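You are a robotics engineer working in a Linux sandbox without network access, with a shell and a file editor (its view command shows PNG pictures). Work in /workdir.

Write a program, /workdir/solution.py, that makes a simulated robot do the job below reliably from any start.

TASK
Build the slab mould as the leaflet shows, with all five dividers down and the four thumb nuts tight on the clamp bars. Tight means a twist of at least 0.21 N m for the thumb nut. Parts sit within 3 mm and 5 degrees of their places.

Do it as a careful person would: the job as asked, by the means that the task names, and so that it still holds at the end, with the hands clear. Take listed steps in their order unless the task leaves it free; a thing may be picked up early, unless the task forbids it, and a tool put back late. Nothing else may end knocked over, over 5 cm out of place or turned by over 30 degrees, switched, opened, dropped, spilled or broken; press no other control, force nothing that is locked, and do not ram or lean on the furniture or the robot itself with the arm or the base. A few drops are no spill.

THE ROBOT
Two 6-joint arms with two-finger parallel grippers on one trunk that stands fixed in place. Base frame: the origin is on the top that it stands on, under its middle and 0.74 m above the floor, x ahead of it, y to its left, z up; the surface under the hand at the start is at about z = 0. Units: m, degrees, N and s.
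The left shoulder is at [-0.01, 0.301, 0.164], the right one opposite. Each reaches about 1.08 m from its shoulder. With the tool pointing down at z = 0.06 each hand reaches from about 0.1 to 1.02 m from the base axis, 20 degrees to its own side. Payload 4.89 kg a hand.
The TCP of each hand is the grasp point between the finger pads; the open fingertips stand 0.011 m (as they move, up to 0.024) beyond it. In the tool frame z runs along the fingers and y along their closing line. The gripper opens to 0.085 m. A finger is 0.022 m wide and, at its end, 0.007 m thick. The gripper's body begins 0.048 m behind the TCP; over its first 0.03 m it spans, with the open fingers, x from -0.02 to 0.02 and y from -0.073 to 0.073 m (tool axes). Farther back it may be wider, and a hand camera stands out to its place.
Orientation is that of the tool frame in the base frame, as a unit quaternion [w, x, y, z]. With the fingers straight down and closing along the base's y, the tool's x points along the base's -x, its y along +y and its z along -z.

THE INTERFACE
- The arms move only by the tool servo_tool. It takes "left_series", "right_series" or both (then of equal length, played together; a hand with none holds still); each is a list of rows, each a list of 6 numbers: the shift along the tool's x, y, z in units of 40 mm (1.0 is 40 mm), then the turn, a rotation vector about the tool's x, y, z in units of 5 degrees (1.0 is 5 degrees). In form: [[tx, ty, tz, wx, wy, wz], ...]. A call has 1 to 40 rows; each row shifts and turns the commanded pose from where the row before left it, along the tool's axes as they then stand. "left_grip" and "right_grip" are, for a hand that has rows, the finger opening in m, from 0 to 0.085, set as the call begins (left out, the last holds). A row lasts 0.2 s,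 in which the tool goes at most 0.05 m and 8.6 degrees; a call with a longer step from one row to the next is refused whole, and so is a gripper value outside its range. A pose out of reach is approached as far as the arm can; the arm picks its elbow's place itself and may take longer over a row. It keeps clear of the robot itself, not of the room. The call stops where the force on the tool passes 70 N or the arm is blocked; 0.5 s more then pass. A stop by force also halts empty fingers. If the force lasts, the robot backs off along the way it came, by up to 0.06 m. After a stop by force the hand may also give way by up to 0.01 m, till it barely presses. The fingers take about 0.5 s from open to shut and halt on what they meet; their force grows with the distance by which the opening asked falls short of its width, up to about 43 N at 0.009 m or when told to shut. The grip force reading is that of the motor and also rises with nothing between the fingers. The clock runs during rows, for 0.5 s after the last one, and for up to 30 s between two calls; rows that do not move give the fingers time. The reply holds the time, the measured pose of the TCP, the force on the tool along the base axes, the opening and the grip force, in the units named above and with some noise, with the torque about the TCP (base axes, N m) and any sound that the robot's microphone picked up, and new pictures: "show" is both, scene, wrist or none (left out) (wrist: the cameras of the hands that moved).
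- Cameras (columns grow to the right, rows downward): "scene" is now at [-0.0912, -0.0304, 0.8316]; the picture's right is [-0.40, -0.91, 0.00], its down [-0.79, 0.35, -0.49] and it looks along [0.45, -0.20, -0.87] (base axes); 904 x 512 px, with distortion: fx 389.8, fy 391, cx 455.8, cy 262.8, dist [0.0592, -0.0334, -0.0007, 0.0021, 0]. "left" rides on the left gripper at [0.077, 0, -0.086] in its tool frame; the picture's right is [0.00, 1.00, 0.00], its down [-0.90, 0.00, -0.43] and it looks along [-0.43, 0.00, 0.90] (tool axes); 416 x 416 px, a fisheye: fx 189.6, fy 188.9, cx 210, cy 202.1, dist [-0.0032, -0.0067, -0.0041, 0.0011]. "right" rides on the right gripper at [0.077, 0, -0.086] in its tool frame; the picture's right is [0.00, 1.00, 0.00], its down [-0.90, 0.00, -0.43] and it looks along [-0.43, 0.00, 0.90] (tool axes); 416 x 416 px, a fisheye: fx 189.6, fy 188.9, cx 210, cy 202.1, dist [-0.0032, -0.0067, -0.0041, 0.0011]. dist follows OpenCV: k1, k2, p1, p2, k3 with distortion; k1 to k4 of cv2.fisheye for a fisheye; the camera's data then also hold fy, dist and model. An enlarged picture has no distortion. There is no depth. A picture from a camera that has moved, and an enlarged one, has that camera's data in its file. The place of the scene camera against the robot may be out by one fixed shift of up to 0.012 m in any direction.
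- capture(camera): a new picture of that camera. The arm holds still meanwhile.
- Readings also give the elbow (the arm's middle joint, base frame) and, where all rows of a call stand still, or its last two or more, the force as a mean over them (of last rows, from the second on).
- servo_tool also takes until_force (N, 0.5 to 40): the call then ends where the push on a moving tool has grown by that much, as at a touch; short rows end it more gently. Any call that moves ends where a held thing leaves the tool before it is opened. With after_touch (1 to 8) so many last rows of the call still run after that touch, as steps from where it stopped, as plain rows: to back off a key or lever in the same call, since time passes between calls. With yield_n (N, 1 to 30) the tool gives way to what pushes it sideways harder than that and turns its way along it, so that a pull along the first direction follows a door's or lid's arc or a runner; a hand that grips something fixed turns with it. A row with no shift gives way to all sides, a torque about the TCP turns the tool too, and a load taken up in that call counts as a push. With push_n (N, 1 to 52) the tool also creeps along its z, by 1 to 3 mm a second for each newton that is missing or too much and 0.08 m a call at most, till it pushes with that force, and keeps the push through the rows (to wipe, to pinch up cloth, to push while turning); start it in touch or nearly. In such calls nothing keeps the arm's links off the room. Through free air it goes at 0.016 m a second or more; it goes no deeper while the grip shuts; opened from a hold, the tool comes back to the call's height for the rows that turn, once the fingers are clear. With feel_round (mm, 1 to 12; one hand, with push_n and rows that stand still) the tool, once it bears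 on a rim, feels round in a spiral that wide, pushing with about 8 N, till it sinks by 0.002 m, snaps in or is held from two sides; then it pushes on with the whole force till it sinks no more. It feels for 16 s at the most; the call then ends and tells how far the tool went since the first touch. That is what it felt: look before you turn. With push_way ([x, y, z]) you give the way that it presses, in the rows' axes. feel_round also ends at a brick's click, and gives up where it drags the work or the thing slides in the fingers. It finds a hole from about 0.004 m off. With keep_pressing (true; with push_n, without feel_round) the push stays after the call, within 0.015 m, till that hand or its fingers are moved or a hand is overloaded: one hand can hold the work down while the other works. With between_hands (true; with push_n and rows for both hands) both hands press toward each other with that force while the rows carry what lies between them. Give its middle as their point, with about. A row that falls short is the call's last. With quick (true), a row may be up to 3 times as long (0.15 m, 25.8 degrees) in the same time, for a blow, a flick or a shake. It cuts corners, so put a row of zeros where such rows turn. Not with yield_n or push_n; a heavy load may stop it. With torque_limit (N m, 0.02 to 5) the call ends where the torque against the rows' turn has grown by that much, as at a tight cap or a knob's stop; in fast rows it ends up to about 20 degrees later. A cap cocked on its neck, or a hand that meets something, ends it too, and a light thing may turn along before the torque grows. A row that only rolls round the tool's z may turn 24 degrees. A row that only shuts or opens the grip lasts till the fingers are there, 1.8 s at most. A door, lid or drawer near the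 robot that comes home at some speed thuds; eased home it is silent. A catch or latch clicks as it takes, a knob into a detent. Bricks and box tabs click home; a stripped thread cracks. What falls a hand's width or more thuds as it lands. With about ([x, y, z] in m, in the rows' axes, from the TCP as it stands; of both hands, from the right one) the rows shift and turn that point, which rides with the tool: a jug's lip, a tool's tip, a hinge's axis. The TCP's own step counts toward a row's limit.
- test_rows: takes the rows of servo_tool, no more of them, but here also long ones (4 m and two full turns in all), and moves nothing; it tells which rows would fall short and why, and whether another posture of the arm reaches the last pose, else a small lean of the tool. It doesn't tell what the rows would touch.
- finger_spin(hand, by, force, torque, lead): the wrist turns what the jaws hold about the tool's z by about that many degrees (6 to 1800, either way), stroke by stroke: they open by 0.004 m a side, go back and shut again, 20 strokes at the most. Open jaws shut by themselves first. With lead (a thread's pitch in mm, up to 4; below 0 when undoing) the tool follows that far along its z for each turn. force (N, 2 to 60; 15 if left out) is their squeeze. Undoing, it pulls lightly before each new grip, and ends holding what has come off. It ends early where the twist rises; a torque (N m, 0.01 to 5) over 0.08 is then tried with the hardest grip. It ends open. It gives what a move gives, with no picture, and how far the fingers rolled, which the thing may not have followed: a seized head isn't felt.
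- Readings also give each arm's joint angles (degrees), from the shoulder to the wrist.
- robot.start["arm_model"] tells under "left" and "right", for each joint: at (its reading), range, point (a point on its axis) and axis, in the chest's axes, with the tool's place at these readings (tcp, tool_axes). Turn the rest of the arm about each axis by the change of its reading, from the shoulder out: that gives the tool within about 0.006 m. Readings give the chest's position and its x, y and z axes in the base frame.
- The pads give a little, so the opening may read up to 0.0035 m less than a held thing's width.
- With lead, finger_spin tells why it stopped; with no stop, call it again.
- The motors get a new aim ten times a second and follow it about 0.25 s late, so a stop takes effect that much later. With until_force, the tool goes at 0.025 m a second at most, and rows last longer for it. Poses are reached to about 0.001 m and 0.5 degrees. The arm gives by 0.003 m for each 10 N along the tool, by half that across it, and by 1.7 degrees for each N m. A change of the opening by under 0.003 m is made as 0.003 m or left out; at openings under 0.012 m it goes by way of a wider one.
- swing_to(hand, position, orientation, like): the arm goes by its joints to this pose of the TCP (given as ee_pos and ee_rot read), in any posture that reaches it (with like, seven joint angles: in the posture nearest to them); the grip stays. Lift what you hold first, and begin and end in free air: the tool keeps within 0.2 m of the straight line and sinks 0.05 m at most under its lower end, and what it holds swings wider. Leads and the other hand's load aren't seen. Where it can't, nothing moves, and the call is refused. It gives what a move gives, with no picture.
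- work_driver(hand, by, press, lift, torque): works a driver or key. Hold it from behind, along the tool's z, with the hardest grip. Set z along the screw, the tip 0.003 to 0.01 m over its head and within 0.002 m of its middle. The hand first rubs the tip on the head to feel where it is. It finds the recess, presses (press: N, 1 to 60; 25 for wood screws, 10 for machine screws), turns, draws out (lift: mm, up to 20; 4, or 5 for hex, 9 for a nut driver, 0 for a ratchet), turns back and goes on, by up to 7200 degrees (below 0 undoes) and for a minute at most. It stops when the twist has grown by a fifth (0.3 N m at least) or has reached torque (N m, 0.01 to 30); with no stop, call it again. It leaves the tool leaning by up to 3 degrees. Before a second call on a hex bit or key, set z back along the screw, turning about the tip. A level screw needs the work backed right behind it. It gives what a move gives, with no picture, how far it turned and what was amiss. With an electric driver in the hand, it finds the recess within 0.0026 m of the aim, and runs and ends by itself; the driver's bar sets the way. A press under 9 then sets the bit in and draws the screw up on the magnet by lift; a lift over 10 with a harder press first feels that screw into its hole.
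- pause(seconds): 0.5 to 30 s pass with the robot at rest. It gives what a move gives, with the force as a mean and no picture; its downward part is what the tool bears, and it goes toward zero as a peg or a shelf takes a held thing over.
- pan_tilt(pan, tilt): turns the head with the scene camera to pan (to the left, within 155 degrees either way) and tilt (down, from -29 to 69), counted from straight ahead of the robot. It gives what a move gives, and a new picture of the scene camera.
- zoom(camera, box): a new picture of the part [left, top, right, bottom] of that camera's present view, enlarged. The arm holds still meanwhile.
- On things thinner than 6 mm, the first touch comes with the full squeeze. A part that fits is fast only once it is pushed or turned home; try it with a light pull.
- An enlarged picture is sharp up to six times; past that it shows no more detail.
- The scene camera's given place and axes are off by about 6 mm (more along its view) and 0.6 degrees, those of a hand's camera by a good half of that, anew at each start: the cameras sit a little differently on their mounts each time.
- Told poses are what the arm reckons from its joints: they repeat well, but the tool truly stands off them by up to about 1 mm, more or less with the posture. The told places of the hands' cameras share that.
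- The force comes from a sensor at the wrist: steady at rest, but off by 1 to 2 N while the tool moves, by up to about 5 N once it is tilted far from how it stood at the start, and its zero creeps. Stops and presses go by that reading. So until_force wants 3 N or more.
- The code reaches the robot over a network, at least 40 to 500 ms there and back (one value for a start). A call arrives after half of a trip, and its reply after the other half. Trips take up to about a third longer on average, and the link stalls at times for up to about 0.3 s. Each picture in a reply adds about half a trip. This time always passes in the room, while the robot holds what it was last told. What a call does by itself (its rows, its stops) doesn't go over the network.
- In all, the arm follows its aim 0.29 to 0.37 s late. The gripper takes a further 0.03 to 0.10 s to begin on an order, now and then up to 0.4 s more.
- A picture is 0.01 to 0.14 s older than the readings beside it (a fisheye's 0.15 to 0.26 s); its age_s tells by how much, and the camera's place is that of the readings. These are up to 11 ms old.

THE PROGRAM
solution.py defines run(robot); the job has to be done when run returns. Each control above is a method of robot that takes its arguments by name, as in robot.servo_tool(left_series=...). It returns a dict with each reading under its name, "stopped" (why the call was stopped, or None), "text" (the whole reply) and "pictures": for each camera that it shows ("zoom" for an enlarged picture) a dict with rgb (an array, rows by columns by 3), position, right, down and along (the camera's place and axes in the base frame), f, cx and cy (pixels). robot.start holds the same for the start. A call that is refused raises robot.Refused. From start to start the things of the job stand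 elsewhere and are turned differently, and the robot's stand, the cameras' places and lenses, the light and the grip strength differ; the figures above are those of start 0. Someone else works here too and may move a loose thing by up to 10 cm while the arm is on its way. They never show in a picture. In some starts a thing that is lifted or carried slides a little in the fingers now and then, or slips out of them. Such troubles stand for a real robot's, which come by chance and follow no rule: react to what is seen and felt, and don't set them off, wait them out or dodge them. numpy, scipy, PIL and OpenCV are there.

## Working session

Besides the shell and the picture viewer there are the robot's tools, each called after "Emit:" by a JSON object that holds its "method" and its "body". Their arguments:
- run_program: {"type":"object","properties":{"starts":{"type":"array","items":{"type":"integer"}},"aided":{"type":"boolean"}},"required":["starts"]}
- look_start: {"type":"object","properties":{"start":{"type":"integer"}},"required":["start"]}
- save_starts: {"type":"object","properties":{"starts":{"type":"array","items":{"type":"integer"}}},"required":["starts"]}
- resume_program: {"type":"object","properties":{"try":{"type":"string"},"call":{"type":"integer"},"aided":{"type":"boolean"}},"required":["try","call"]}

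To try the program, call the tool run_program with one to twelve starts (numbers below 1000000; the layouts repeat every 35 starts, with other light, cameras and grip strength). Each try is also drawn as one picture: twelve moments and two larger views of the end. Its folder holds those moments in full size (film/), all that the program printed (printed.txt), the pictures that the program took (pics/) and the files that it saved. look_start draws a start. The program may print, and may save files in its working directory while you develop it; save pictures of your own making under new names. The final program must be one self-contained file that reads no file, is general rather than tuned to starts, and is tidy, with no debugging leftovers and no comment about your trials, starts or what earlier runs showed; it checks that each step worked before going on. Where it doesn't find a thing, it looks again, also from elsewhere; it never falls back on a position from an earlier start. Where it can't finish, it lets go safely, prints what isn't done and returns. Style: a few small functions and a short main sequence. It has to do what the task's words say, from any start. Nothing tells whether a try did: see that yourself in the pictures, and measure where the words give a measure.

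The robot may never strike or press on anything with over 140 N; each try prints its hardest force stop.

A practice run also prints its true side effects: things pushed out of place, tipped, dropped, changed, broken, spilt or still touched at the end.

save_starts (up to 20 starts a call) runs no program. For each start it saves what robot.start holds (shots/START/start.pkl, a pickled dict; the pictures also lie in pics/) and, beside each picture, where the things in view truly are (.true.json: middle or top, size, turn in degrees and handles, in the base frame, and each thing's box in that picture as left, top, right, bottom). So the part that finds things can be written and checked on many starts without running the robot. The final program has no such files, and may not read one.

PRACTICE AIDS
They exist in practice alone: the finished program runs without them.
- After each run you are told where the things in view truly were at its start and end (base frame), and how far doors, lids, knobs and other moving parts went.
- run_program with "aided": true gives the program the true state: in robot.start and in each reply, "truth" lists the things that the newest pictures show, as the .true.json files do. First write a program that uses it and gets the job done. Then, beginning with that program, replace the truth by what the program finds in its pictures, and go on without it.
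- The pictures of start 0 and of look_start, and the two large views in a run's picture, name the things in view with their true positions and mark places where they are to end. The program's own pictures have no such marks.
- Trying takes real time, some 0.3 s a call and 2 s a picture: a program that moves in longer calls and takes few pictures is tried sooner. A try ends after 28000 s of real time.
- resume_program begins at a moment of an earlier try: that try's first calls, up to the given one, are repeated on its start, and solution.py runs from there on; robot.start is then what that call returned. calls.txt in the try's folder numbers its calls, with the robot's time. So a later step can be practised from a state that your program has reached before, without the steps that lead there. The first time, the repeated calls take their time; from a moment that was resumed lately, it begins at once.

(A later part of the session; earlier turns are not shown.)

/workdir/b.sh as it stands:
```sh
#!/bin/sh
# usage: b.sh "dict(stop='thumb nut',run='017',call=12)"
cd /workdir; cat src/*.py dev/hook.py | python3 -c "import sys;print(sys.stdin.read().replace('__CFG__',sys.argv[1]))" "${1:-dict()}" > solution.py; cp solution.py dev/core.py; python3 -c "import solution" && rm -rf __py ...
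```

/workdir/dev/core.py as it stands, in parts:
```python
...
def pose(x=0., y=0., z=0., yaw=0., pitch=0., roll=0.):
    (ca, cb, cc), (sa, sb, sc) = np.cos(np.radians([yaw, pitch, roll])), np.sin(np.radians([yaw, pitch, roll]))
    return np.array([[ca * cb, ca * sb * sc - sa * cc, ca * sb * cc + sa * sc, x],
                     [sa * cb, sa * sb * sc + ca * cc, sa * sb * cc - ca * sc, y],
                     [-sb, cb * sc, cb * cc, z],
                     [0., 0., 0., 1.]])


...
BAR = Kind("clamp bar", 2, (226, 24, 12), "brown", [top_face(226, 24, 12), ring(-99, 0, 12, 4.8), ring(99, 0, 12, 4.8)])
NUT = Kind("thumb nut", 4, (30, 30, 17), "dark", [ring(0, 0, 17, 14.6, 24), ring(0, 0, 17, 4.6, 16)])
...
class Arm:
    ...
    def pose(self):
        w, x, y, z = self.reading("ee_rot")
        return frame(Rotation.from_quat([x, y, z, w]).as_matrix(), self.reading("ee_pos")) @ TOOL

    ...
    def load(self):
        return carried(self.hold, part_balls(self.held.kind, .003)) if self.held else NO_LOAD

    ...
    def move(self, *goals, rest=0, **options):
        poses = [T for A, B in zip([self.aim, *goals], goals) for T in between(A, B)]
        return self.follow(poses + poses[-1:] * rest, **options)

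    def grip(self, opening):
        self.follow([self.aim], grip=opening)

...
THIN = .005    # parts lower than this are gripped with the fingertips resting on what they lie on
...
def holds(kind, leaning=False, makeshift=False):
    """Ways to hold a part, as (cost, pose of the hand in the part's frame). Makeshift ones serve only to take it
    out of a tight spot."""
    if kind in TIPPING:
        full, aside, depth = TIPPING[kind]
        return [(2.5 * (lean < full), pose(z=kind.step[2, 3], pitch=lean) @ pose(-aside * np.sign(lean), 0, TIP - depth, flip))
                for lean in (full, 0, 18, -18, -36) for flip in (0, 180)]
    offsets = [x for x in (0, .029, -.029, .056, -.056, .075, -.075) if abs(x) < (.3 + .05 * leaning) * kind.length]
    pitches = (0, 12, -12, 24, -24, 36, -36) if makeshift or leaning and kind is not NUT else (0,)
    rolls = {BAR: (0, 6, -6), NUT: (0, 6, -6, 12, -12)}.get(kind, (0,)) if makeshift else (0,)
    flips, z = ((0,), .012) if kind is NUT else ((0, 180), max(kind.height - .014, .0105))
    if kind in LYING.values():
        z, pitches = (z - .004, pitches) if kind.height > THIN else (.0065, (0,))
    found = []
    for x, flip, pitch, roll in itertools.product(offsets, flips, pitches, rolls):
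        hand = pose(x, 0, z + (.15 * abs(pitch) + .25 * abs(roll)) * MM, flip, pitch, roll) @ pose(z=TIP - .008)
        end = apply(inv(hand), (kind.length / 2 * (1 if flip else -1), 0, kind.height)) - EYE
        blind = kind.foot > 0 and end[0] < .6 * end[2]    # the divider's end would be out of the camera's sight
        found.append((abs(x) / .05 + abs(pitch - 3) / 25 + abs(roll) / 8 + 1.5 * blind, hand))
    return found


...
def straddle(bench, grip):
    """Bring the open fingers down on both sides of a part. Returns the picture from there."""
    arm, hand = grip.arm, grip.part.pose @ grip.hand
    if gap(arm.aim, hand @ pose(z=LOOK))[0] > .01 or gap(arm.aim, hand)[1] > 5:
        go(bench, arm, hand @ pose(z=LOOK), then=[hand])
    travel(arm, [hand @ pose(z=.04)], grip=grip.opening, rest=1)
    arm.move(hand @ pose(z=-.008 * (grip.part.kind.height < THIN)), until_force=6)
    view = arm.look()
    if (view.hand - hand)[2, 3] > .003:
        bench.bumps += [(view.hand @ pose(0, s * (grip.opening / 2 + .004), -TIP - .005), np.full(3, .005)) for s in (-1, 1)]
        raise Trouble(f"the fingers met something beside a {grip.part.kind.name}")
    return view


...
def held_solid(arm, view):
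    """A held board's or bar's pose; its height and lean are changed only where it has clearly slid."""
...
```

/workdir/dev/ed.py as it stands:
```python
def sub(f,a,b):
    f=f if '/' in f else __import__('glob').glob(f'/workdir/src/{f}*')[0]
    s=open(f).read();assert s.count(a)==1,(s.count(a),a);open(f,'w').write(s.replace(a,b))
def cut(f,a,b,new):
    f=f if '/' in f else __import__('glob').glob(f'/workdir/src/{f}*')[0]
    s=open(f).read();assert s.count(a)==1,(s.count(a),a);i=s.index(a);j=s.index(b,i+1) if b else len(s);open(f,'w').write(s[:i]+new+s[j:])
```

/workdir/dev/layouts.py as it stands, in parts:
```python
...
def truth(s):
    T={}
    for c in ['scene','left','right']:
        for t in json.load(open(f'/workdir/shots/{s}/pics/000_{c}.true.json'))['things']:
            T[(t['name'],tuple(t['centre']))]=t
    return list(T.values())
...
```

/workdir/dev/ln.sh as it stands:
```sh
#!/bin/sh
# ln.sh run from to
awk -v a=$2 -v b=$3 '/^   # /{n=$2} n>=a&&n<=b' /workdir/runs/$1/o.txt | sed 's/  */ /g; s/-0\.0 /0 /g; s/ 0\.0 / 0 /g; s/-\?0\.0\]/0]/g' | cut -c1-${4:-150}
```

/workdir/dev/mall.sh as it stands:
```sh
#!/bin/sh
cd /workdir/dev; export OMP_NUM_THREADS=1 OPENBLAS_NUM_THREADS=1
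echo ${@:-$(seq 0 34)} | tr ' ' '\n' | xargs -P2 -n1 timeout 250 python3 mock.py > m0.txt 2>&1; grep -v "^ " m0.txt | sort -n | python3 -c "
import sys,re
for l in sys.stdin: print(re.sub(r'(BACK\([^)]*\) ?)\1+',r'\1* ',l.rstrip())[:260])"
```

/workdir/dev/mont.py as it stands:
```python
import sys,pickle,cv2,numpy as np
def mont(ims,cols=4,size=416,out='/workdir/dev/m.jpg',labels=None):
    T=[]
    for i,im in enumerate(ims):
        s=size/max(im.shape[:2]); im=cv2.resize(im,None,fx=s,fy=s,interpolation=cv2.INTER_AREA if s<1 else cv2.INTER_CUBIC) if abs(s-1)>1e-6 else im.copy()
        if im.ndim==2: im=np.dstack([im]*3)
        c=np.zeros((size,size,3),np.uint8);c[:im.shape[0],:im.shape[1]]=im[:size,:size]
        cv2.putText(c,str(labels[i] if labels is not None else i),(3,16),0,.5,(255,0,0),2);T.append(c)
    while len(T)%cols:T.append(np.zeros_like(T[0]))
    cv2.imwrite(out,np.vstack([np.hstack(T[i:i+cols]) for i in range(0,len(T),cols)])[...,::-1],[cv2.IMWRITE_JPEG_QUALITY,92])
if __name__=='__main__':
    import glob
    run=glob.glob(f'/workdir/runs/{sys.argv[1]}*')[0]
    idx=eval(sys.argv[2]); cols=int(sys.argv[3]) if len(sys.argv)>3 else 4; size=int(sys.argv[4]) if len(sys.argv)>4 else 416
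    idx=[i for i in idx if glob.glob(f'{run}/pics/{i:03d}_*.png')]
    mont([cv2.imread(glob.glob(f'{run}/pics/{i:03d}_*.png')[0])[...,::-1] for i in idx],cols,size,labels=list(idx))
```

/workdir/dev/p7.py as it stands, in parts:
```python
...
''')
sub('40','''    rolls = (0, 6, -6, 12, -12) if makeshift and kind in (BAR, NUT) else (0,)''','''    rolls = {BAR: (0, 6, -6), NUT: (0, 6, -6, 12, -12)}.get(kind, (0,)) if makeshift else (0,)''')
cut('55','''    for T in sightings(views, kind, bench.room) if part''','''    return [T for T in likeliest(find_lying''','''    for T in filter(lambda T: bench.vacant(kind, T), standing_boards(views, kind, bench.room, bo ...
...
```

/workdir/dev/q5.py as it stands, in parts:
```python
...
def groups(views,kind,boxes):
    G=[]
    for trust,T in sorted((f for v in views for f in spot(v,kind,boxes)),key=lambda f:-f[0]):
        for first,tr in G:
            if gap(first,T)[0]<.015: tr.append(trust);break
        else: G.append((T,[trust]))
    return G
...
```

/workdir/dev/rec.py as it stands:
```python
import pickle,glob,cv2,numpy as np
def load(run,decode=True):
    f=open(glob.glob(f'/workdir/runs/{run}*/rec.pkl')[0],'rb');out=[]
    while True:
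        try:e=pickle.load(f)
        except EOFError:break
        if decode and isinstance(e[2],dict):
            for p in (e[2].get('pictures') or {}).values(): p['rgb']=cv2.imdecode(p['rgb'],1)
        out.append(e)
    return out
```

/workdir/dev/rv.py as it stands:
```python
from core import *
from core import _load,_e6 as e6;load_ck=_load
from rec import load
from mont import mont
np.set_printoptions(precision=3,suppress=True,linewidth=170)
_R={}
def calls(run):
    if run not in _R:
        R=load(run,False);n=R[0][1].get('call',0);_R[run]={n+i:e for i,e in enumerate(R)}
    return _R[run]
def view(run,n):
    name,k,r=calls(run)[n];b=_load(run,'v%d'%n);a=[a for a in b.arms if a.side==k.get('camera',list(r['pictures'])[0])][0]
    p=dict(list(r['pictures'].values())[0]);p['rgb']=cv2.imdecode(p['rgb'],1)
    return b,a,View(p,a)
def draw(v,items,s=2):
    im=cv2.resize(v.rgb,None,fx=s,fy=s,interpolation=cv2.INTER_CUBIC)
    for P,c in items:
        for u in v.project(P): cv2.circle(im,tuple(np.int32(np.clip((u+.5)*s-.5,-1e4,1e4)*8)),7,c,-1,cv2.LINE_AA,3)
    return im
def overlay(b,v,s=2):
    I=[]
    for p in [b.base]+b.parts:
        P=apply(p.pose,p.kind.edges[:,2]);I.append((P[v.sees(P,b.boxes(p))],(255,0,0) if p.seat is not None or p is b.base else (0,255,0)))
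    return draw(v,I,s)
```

```bash
cd /workdir; python3 - <<'EOF'
import re,glob
for d in sorted(glob.glob('runs/0[123]*')):
    try:t=open(d+'/o.txt').read()
    except: continue
    for m in re.finditer(r'> take grip (\S+) \w+ (clamp bar|thumb nut)(\[.*?\]) hand\[(.*?)\] (o\d+)',t):
        if abs(float(m[4].split()[-1]))>3 and abs(float(m[4].split()[-1]))<20:
            blk=t[m.end():].split('=====')[0]
            g=re.search(r'grip=0.0 .*?\] (F \S+ \S+ \S+).* (w\S+)',blk);l=re.search(r'LOOK \[\S+ \S+ (\S+).*?\] (F \S+ \S+ \S+)',blk)
            print(d[5:],m[1],m[2][:5],m[3][:22],m[4].split('|')[1],m[5],l and l.groups(),g and g.groups(),re.findall(r'TROUBLE (.{30})',blk)[:1])
EOF
cd dev; python3 -c "
import pickle
from layouts import truth
R=pickle.load(open('rooms.pkl','rb'))
for s in (9,15,20,23,7,3,12,14,25,28):
    w=[r[0][1,3]+.5 for r in R[s] if r[1][0]>1]
    print(s,w,[(t['centre'][:2],t['yaw']) for t in truth(s) if t['name']=='clamp bar'])
"
```

```text
023_start7 2.2 clamp [300.5 -647.6 0.0 | -0  0.0 0.0 -12.0 o38 ('30.1', 'F -0.02 0.84 0.83') ('F 0.01 0.78 1.03', 'w24.4') []
026_start27 2.3 clamp [396.1 -846.6 0.0 | -4  0.0 0.0 -12.0 o38 ('30.0', 'F 1.21 -0.16 -0.08') None []
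036_start38 2.3 clamp [391.9 -475.1 0.0 | -8  180.0 12.0 12.0 o38 ('31.1', 'F -0.02 0.5 -0.17') ('F -0.16 0.54 0.17', 'w24.8') ['the left arm was stopped on it']
037_start44 4.1 clamp [316.9 -852.4 0.0 | -3  180.0 12.0 12.0 o38 ('32.5', 'F -0.03 1.38 -0.61') ('F -0.04 1.44 0.53', 'w24.5') []
037_start49 1.7 clamp [331.0 -637.3 0.0 | 1.  0.0 0.0 -6.0 o38 ('29.5', 'F 0.04 0.15 0.79') ('F 0.16 0.23 1.05', 'w24.5') []
037_start50 1.7 clamp [500.1 -632.6 0.0 | 15  0.0 0.0 -12.0 o38 ('29.8', 'F 0.11 -0.4 0.4') ('F 0.09 -0.47 0.66', 'w24.7') []
037_start58 3.0 clamp [300.1 -799.9 0.0 | -6  180.0 12.0 12.0 o38 ('31.7', 'F -0.95 1.26 -0.63') ('F -1.12 1.38 -0.33', 'w24.7') []
037_start61 3.2 clamp [296.3 -926.1 0.0 | -7  180.0 24.0 12.0 o38 ('33.2', 'F 2.48 0.16 1.3') ('F 2.5 0.91 4.98', 'w0.0') ['the fingers did not close on a']
037_start61 1.8 clamp [60.3 -938.1 4.0 | 178  0.0 0.0 12.0 o38 ('31.7', 'F 1.46 0.33 1.2') ('F 1.86 0.05 2.86', 'w0.0') ['the fingers did not close on a']
037_start61 2.8 clamp [57.9 -946.6 -0.9 | -1  180.0 0.0 12.0 o31 ('30.4', 'F 2.31 0.47 1.87') None ['the fingers met something besi']
037_start61 3.8 clamp [58.8 -947.2 -4.0 | 17  180.0 0.0 -12.0 o31 ('29.6', 'F 1.45 0.05 2.02') None ['the fingers met something besi']
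037_start61 5.0 clamp [-56.7 -941.8 -4.1 | 1  0.0 12.0 12.0 o31 ('26.9', 'F 2.08 0.42 2.41') ('F 1.99 0.67 4.16', 'w26.0') []
9 [np.float64(-0.8926999999999998)] [([0.274, -0.768], -1.0), ([0.317, -0.853], -4.0)]
15 [np.float64(-0.6865000000000001)] [([0.306, -0.558], 1.0), ([0.501, -0.633], -165.0)]
20 [np.float64(-0.8902999999999999)] [([0.235, -0.74], 0.0), ([0.329, -0.851], 5.0)]
23 [np.float64(-0.8311999999999999)] [([0.263, -0.732], 0.0), ([0.301, -0.8], -6.0)]
7 [np.float64(-0.6970000000000001)] [([0.33, -0.544], -5.0), ([0.3, -0.648], -1.0)]
3 [np.float64(-0.5430999999999999)] [([0.273, -0.4], 2.0), ([0.392, -0.476], -8.0)]
12 [np.float64(-0.5958999999999999)] [([0.378, -0.462], -17.0), ([0.402, -0.544], -4.0)]
14 [np.float64(-0.6871)] [([0.333, -0.555], -2.0), ([0.331, -0.636], -178.0)]
25 [np.float64(-0.5893999999999999)] [([0.267, -0.438], 0.0), ([0.286, -0.524], -5.0)]
28 [np.float64(-0.5933999999999999)] [([0.27, -0.438], -4.0), ([0.352, -0.543], -6.0)]
```

```bash
cd /workdir/dev; cat > p8.py <<'EOF'
from ed import *
sub('40','''    rolls = {BAR: (0, 6, -6), NUT: (0, 6, -6, 12, -12)}.get(kind, (0,)) if makeshift else (0,)''','''    rolls = (0, 6, -6, 12, -12) if makeshift and kind in (BAR, NUT) else (0,)''')
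sub('50','''    arm.move(hand @ pose(z=-.008 * (grip.part.kind.height < THIN)), until_force=6)
''','''    scant = grip.part.kind.height < THIN or abs(grip.hand[2, 1]) > .15    # then the fingertips go down till they touch
    arm.move(hand @ pose(z=-.008 * scant), until_force=6)
''')
EOF
python3 p8.py; cd ..; ./b.sh; cd dev; ./mall.sh 9 15 20 23
```

```text
9 OK  cpu12 rows895 SLIDEl0.3 [-15, 100] 30 SETr3.6 bar
15 OK  cpu19 rows946 SLIDEr0.2 [45, 20] 0 SETr1.7 bar
20 OK  cpu27 rows1076 SLIDEl0.2 [0, 20] 15 SETr0.2 board SLIDEr0.6 [-30, 100] 30 sL2.5 SLIDEl0.2 [0, 80] 15 lR1.9 bR1.7 SETr3.4 bar
23 OK  cpu16 rows874 SLIDEl0.2 [30, 60] 0 SETr5.0 bar
```

```bash
cd /workdir; dev/ln.sh 037_start61 109 120 135; cd dev; python3 -c "
from rv import *
ims=[]
for n in (109,114,119):
    b,a,v=view('037_start61',n)
    if a.held: a.held.pose=v.hand@a.hold;print(e6(inv(v.hand)@held_solid(a,v)[0]),held_solid(a,v)[1])
    ims.append(overlay(b,v,1))
mont(ims,3,400)
"
```

```text
 # 109 t258 L 1 LOOK [136.8 -257.5 137.9 | -177.8 -11.9 0.1] F -0.17 0.91 -0.55 M -0.13 0.02 0.03 w60.5 
 confirm end board[148.5 -145.2 0 | -13.0 0 0] 1.00
 confirm thumb nut[174.5 -87.6 0 | 0 0.0 0] 1.00
 confirm side board[114.0 -257.4 0 | -178.0 0 0] 1.00
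> take grip 1.0 left side board[114.0 -257.4 0 | -178.0 0 0] hand[-3.5 0 54.4 | 0 -12.0 0] o40
 # 110 t260 L 2 grip=0.04 [126.0 -257.0 92.8 | -177.8 -11.9 -0.1] F 0.4 0 -0.3 M 0 0.06 0 w40.3 
 # 111 t263 L 1 until_force=6 [117.9 -257.1 54.6 | -177.8 -11.9 0] F -0.4 0.3 -0.6 M -0.04 -0.04 0.03 w40.3 
 # 112 t264 L 1 LOOK [117.9 -257.0 54.7 | -177.8 -11.9 0] F -0.57 0.34 -0.54 M -0.04 -0.06 0.03 w40.3 
 confirm side board[114.1 -257.4 0 | -178.0 0 0] 1.00
 # 113 t266 L 1 grip=0.0 [118.0 -257.1 54.7 | -177.7 -11.9 -0.1] F -0.31 0.35 0.01 M -0.05 -0.04 0.04 w26.0 
 # 114 t267 L 1 LOOK [118.0 -257.1 54.7 | -177.7 -11.9 -0.1] F -0.1 0.18 0.15 M -0.03 0.01 0.04 w26.0 
 # 115 t271 L 2 until_force=12 [135.2 -256.7 137.2 | -178.1 -11.5 -0.2] F 0.6 1.6 -4.7 M 0.03 -0.13 -0.18 w26.0 
> build_in plan 2.3 slot1 turn0 grip 1.0 left side board[114.1 -257.4 0 | -178.0 0 0] hand[-3.5 0 54.4 | 0 -12.0 0] o40
 # 116 t273 R 3 [60.7 -119.7 619.5 | 70.0 0.1 0.1] F 0.6 -0.6 0.2 M 0.09 0.08 0.01 w84.8 
 # 117 t279 L 26 [220.1 -442.5 179.7 | -91.6 -11.9 0.1] F -0.1 0.2 -2.6 M -0.05 -0.02 0.01 w26.0 
 # 118 t280 L 1 [259.7 -443.0 163.0 | -91.2 -11.7 0.1] F 0 -0.4 -1.8 M 0.03 -0.02 0.02 w26.0 
 # 119 t281 L 1 LOOK [259.6 -443.0 162.7 | -91.2 -11.7 0.1] F -0.2 -0.22 -1.84 M 0.02 -0.06 0.02 w26.0 
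!! TROUBLE the side board is not in the fingers as it was
> back_off
 # 120 t283 L 1 until_force=15 [259.9 -443.3 180.0 | -91.2 -11.7 0.1] F 0.1 -0.3 -3.3 M 0.01 -0.01 -0.02 w26.0 
===== side board call 120 t 283.0 cpu 51
> put_aside grip 1.0 left side board[114.1 -257.4 0 | -178.0 0 0] hand[-3.5 0 54.4 | 0 -12.0 0] o40
> set_down grip 1.0 left side board[258.8 -464.6 42.1 | -91.3 0 0] hand[-3.5 0 54.4 | 0 -12.0 0] o40 [500.0 -150.0 0 | 30.0 0 0]
[-7.8 -0.5 -54.3 | -0.0 12.0 -0.0] 0.1956521739130435
```

View /workdir/dev/m.jpg

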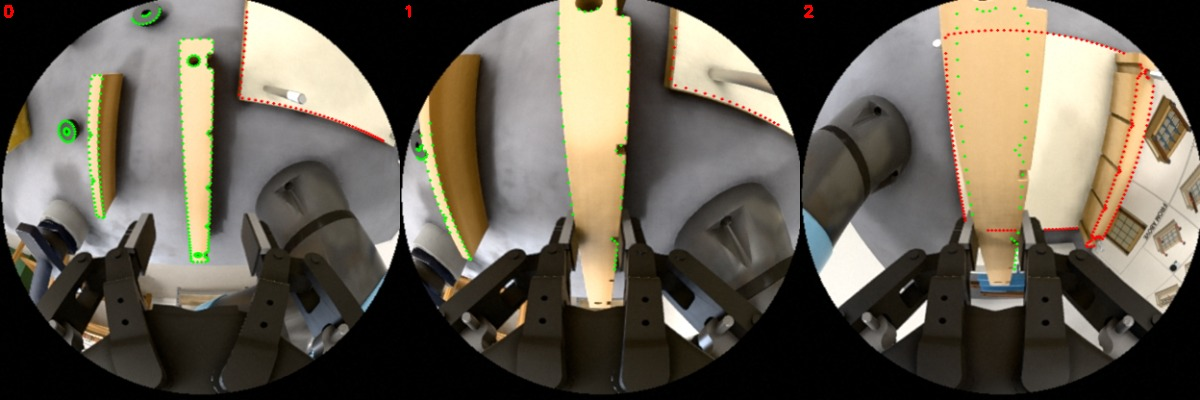

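```bash
cd /workdir; wc -l src/*; cat src/10_parts.py src/15_body.py
```

```text
   170 src/10_parts.py
   112 src/15_body.py
   170 src/20_fit.py
   157 src/25_find.py
   167 src/27_fallen.py
   102 src/30_arm.py
   167 src/35_bench.py
   215 src/40_plan.py
    92 src/45_look.py
   449 src/50_job.py
   172 src/55_recover.py
   104 src/60_main.py
  2077 total
"""Build the slab mould: side boards, end boards, dividers, clamp bars, thumb nuts.

Lengths are in metres and angles in degrees. A pose is a 4 x 4 matrix in the robot's base frame. A part's own
frame lies in the middle of its underside, x along it and z up. A hand's frame is its tool frame turned so that
z points up when the fingers point down; its camera then sits on the -x side.
"""
import itertools
from collections import namedtuple
from contextlib import suppress
from functools import cached_property

import cv2
import numpy as np
from numpy.linalg import inv, norm
from scipy.ndimage import distance_transform_edt
from scipy.optimize import linear_sum_assignment
from scipy.spatial.transform import Rotation

MM = 1e-3


# ---------------------------------------------------------------- poses

def pose(x=0., y=0., z=0., yaw=0., pitch=0., roll=0.):
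    (ca, cb, cc), (sa, sb, sc) = np.cos(np.radians([yaw, pitch, roll])), np.sin(np.radians([yaw, pitch, roll]))
    return np.array([[ca * cb, ca * sb * sc - sa * cc, ca * sb * cc + sa * sc, x],
                     [sa * cb, sa * sb * sc + ca * cc, sa * sb * cc - ca * sc, y],
                     [-sb, cb * sc, cb * cc, z],
                     [0., 0., 0., 1.]])


def frame(axes, origin):
    T = np.eye(4)
    T[:3, :3], T[:3, 3] = axes, origin
    return T


def apply(T, points):
    return np.asarray(points) @ T[:3, :3].T + T[:3, 3]


def raised(T, dz):
    return pose(z=dz) @ T


def yaw_of(T):
    return np.degrees(np.arctan2(T[1, 0], T[0, 0]))


def tilt_of(T):
    return np.degrees(np.arccos(np.clip(T[2, 2], -1, 1)))


def wrap(angle, period=360):
    return (angle + period / 2) % period - period / 2


def gap(A, B):
    """Distance and angle between two poses."""
    return norm(A[:3, 3] - B[:3, 3]), np.degrees(Rotation.from_matrix(A[:3, :3].T @ B[:3, :3]).magnitude())


# ---------------------------------------------------------------- the parts

def strokes(corners, step=7, closed=True):
    """A polygon (mm) cut into short strokes of five points each (m)."""
    corners, out = np.array(corners, float), []
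    for a, b in zip(corners, np.roll(corners, -1, 0) if closed else corners[1:]):
        n = max(1, round(norm(b - a) / step))
        out += [a + (b - a) * ((i + np.linspace(.2, .8, 5)) / n)[:, None] for i in range(n)]
    return np.array(out) * MM


def ring(x, y, z, radius, count=12):
    turn = (np.arange(count)[:, None] + np.linspace(.2, .8, 5)) * 2 * np.pi / count
    return np.stack([x + radius * np.cos(turn), y + radius * np.sin(turn), z + 0 * turn], -1) * MM


def top_face(length, width, z, grooves=()):
    """Outline of a top face with grooves (x, width, depth) in its +y side."""
    x, y = length / 2, width / 2
    corners = [(x, -y, z), (-x, -y, z), (-x, 0, z), (-x, y, z)]
    for at, wide, deep in grooves:
        a, b = at - wide / 2, at + wide / 2
        corners += [(a, y, z), (a, y - deep, z), (b, y - deep, z), (b, y, z)]
    return strokes(corners + [(x, y, z), (x, 0, z)])


def inner_face(length, width, grooves):
    """The edges of a board's grooves and of its foot, on its +y side."""
    y, walls = width / 2, [at + s * wide / 2 for at, wide, _ in grooves for s in (-1, 1)]
    return np.concatenate([strokes([(x, y, 0), (x, y, 50)], 10, False) for x in walls]
                          + [strokes([(-length / 2, y, 0), (length / 2, y, 0)], 14, False)])


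def divider_top(length, slots=()):
    """The upper edge of a divider, whose corners are chamfered."""
    stops = [2 - length / 2, *(x + side for x in slots for side in (-4.3, 4.3)), length / 2 - 2]
    return ([strokes([(a, y, 44), (b, y, 44)], closed=False) for a, b in zip(stops[::2], stops[1::2]) for y in (-1.5, 1.5)]
            + [strokes([(x, -1.5, 42), (x, 1.5, 42)], 1.5, closed=False) for x in (-length / 2, length / 2)])


class Kind:
    """A kind of part: how many there are, their size, their tint and the edges by which they are known."""

    def __init__(self, name, count, size, tint, edges, foot=0):
        self.name, self.count, self.tint, self.edges = name, count, tint, np.concatenate(edges)
        self.size, self.foot = np.array(size) * MM, foot * MM
        self.length, self.width, self.height = self.size
        self.standing = self

    def box(self, T):
        return T @ pose(z=self.height / 2), self.size / 2


class Fallen(Kind):
    """A kind of part as it lies when it has fallen over. step is the pose in its frame that a quarter turn makes level,
    and righted the kind that it then is."""

    def __init__(self, righted, size, step):
        super().__init__(righted.name, 0, size / MM, righted.tint, [righted.edges])
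        self.righted, self.step, self.standing = righted, step, righted.standing


SIDE_GROOVES = [(-123, 13.6, 4.8), (-58.5, 4.6, 3.8), (0, 4.6, 3.8), (58.5, 4.6, 3.8), (123, 13.6, 4.8)]
END_GROOVES = [(-28, 4.6, 3.8), (28, 4.6, 3.8)]
BASE = Kind("base", 1, (300, 232, 16), "pale", [top_face(299.3, 231.3, 16)])
SIDE = Kind("side board", 2, (286, 26, 50), "wood",
            [top_face(286, 26, 50, SIDE_GROOVES), ring(-123, -2, 50, 4.8), ring(123, -2, 50, 4.8)])
END = Kind("end board", 2, (176, 12, 50), "wood", [top_face(176, 12, 50, END_GROOVES)])
LONG = Kind("long divider", 2, (240, 3, 44), "pale", divider_top(240, (-58.5, 0, 58.5)), foot=6)
CROSS = Kind("cross divider", 3, (174, 3, 44), "blue", divider_top(174), foot=6)
BAR = Kind("clamp bar", 2, (226, 24, 12), "brown", [top_face(226, 24, 12), ring(-99, 0, 12, 4.8), ring(99, 0, 12, 4.8)])
NUT = Kind("thumb nut", 4, (30, 30, 17), "dark", [ring(0, 0, 17, 14.6, 24), ring(0, 0, 17, 4.6, 16)])
ORDER = (SIDE, END, LONG, CROSS, BAR, NUT)
GUIDES = {END: SIDE, LONG: END, CROSS: SIDE}    # the boards in whose grooves a part runs
MARKS = {SIDE: np.r_[SIDE.edges, inner_face(286, 26, SIDE_GROOVES)], END: np.r_[END.edges, inner_face(176, 12, END_GROOVES)]}

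LYING = {kind: Fallen(kind, kind.size[[0, 2, 1]], pose(0, -kind.height / 2, kind.width / 2, roll=-90)) for kind in ORDER[:-1]}
KNOB = .011    # the height of the middle of a nut's knob
NUT_ON_SIDE = Fallen(NUT, NUT.size[::-1], pose(-KNOB, 0, .015, pitch=90))
NUT_ON_HEAD = Fallen(NUT_ON_SIDE, NUT.size, pose(-.015, 0, NUT.height - KNOB, pitch=90))
SLOTS = {LONG: [(x, 0, .033) for x in (-.0585, 0, .0585)], CROSS: [(x, 0, .011) for x in (-.028, .028)]}
STUD_TOP, RIM = .092, .066
LEAD, TWIST = 1.25, .3    # the studs' pitch in mm, and the N m to which the nuts are tightened
STUDS = np.array([(x, y, 0.) for x in (-.123, .123) for y in (-.099, .099)])
STUD_TIPS = np.concatenate([ring(x / MM, y / MM, STUD_TOP / MM, 3.4, 8) for x, y, _ in STUDS])
SEATS = {SIDE: [pose(0, -.097, .016), pose(0, .097, .016, 180)],
         END: [pose(-.123, 0, .016, -90), pose(.123, 0, .016, 90)],
         LONG: [pose(0, y, .016) for y in (-.028, .028)],
         CROSS: [pose(x, 0, .016, 90) for x in (0, -.0585, .0585)],
         BAR: [pose(x, 0, RIM, 90) for x in (-.123, .123)],
         NUT: [pose(x, y, .078) for x, y, _ in STUDS]}


class Part:
    def __init__(self, kind, T):
        self.kind, self.pose = kind, T
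        self.slot = None    # which of its kind's seats it has taken
        self.seat = None    # its pose on the base, once it is built in

    @property
    def box(self):
        return self.kind.box(self.pose)

    def marks(self, view):
        """The edges by which a picture shows the part: with a board's grooves, if they face the camera."""
        return MARKS[self.kind] if self.kind in MARKS and (inv(self.pose) @ view.camera)[1, 3] > .05 else self.kind.edges


# ---------------------------------------------------------------- the robot's body as balls

TIP = 25 * MM    # how far nearly shut fingers reach below the hand's origin
PAD = 9.4 * MM    # half the width of a finger's pad
EYE = np.array([-.077, 0, .086])    # the camera in the hand's frame
NO_LOAD = np.empty((0, 4))
POLE = np.array([(0, 0, .04, .052)] + [(-.22 * max(0, z - .1), 0, z, .032) for z in np.arange(.09, .7, .04)]
                + [(-.1, 0, .82, .1)])


def shortening(opening):
    """How much less far the fingers reach when they are open."""
    return .012 * (opening / .085) ** 2.5


def hand_balls(opening):
    """Balls (x, y, z, radius) that fill the gripper, in the hand's frame; the last two are its camera."""
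    w, up = opening / 2 / MM, shortening(opening) / MM
    finger = [(x, w + 3.5, up - 20.5, 4.5) for x in (-7, 0, 7)]
    finger += [(x, w + 6.5, up + z, 7.5) for x in (-5, 5) for z in (-12, 0, 12)]
    finger += [(x, y, z, 13) for x in (-6, 6) for y, z in ((w + 20, up + 27), (w / 2 + 36, 50), (w / 5 + 49, 71))]
    finger += [(x, w * .7 + 7, 40, 14) for x in (-9, 9)]
    rest = [(0, 0, 76, 36), (0, 0, 110, 46), (0, 0, 150, 46), (0, 0, 195, 48), (0, 0, 242, 58),
            (-83, 0, 104, 22), (-55, 0, 125, 22)]
    return np.array([(x, s * y, z, r) for s in (-1, 1) for x, y, z, r in finger] + rest) * MM


def part_balls(kind, margin=.005):
    """Balls that fill a part and a margin round it, in its own frame."""
    r = max(kind.width / 2, .008)
    xs = np.linspace(-1, 1, 1 + int(kind.length / .032) * 2) * (kind.length / 2 - r)
    zs = (.008, kind.height - .008) if kind.height > .02 else (kind.height / 2,)
    return np.array([(x, 0, z, r + margin) for x in xs for z in zs])


def carried(T, balls):
    """Balls of a moving frame at each of its poses."""
    T = np.asarray(T)
    centres = balls[:, :3] @ np.swapaxes(T[..., :3, :3], -1, -2) + T[..., None, :3, 3]
    return np.concatenate([centres, balls[:, 3:] + 0 * centres[..., :1]], -1)


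def ball_overlap(a, b):
    """How deep two sets of balls cut into each other, for each pose."""
    square = (a[..., None, :3] ** 2).sum(-1) + (b[..., None, :, :3] ** 2).sum(-1)
    apart = np.sqrt(abs(square - 2 * a[..., :3] @ np.swapaxes(b[..., :3], -1, -2)))
    return (a[..., None, 3] + b[..., None, :, 3] - apart).max((-1, -2))


def box_overlap(balls, boxes):
    """How deep balls cut into boxes (pose, half size), for each pose."""
    deepest = np.full(len(balls), -1.)
    low, high = (balls[..., :3] - balls[..., 3:]).min(0), (balls[..., :3] + balls[..., 3:]).max(0)
    for T, half in boxes:
        extent = abs(T[:3, :3]) @ half + .05
        near = balls[:, ((low < T[:3, 3] + extent) & (high > T[:3, 3] - extent)).all(1)]
        out = abs((near[..., :3] - T[:3, 3]) @ T[:3, :3]) - half
        apart = np.sqrt((np.maximum(out, 0) ** 2).sum(-1)) + np.minimum(out.max(-1), 0)
        deepest = np.maximum(deepest, (near[..., 3] - apart).max(-1, initial=-1))
    return deepest


class Linkage:
    """Where an arm's links are for given poses of its hand, with the elbow up."""

    def __init__(self, shoulder):
        self.shoulder, self.sign = shoulder, -np.sign(shoulder[1])
        self.column = np.array([(*shoulder - [0, 0, drop], .086) for drop in (0, .05, .1, .15)])

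    def heading(self, hands):
        wrist = hands[..., :3, 3] + .242 * hands[..., :3, 2] - self.shoulder
        aside = np.arcsin(np.minimum(1, .127 / norm(wrist[..., :2], axis=-1)))
        return np.degrees(np.arctan2(wrist[..., 1], wrist[..., 0]) - self.sign * aside)

    def twist(self, hands):
        """How far the hand is turned against the arm."""
        return wrap(np.degrees(np.arctan2(hands[..., 1, 0], hands[..., 0, 0])) - self.heading(hands))

    def links(self, hands):
        """Balls of the wrist, of the forearm and of the upper arm, and how far each pose is out of range."""
        turn = np.radians(self.heading(hands))
        ahead = np.stack([np.cos(turn), np.sin(turn), 0 * turn], 1)
        aside = self.sign * np.cross([0, 0, 1], ahead)
        wrist = hands[:, :3, 3] + .242 * hands[:, :3, 2]
        pin = self.sign * np.cross(aside, hands[:, :3, 2])
        pin /= norm(pin, axis=1)[:, None] + 1e-9
        corner = wrist - .1 * pin
        end = corner - .127 * aside
        span = norm(end - self.shoulder, axis=1)
        rise = (np.arctan2(end[:, 2] - self.shoulder[2], ((end - self.shoulder) * ahead).sum(1))
                + np.arccos(np.clip((.425 ** 2 + span ** 2 - .392 ** 2) / (.85 * span), -1, 1)))
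        upper = ahead * np.cos(rise)[:, None] + np.outer(np.sin(rise), [0, 0, 1])
        elbow, top = self.shoulder + .425 * upper, self.shoulder + .137 * aside
        roll = np.degrees(np.arccos(np.clip((pin * hands[:, :3, 0]).sum(1), -1, 1)))
        excess = np.max([span - .808, .125 - span, .165 - norm((wrist - self.shoulder)[:, :2], axis=1),
                         (roll - 168) * 2 * MM], 0)
        groups = ([(wrist - .05 * pin, .05), (corner, .058), (corner - .045 * aside, .058), (end + .04 * aside, .058)],
                  [(end + (elbow - end) * s, .062 + .015 * s) for s in np.linspace(0, 1, 7)],
                  [(top + upper * s, .088) for s in (0, .03, .06, .1, .15, .22, .32, .425)])
        return *[np.stack([np.c_[c, r + 0 * span] for c, r in group], 1) for group in groups], excess

    def balls(self, hands, opening, load=NO_LOAD):
        """The balls of load, hand and arm at each pose, and how far the arm there is in its own way."""
        hands = np.asarray(hands)
        wrist, forearm, upper, excess = self.links(hands)
        outer = np.concatenate([carried(hands, np.r_[load, hand_balls(opening)]), wrist], 1)
        every = np.concatenate([outer, forearm, upper], 1)
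        every[:, -8:-6, 3] += 3 * MM    # the shoulder passes low over the table
        return every, np.max([excess, ball_overlap(outer, upper) + .008, ball_overlap(outer, self.column) + .008,
                              ball_overlap(every, POLE) + .005], 0)
```

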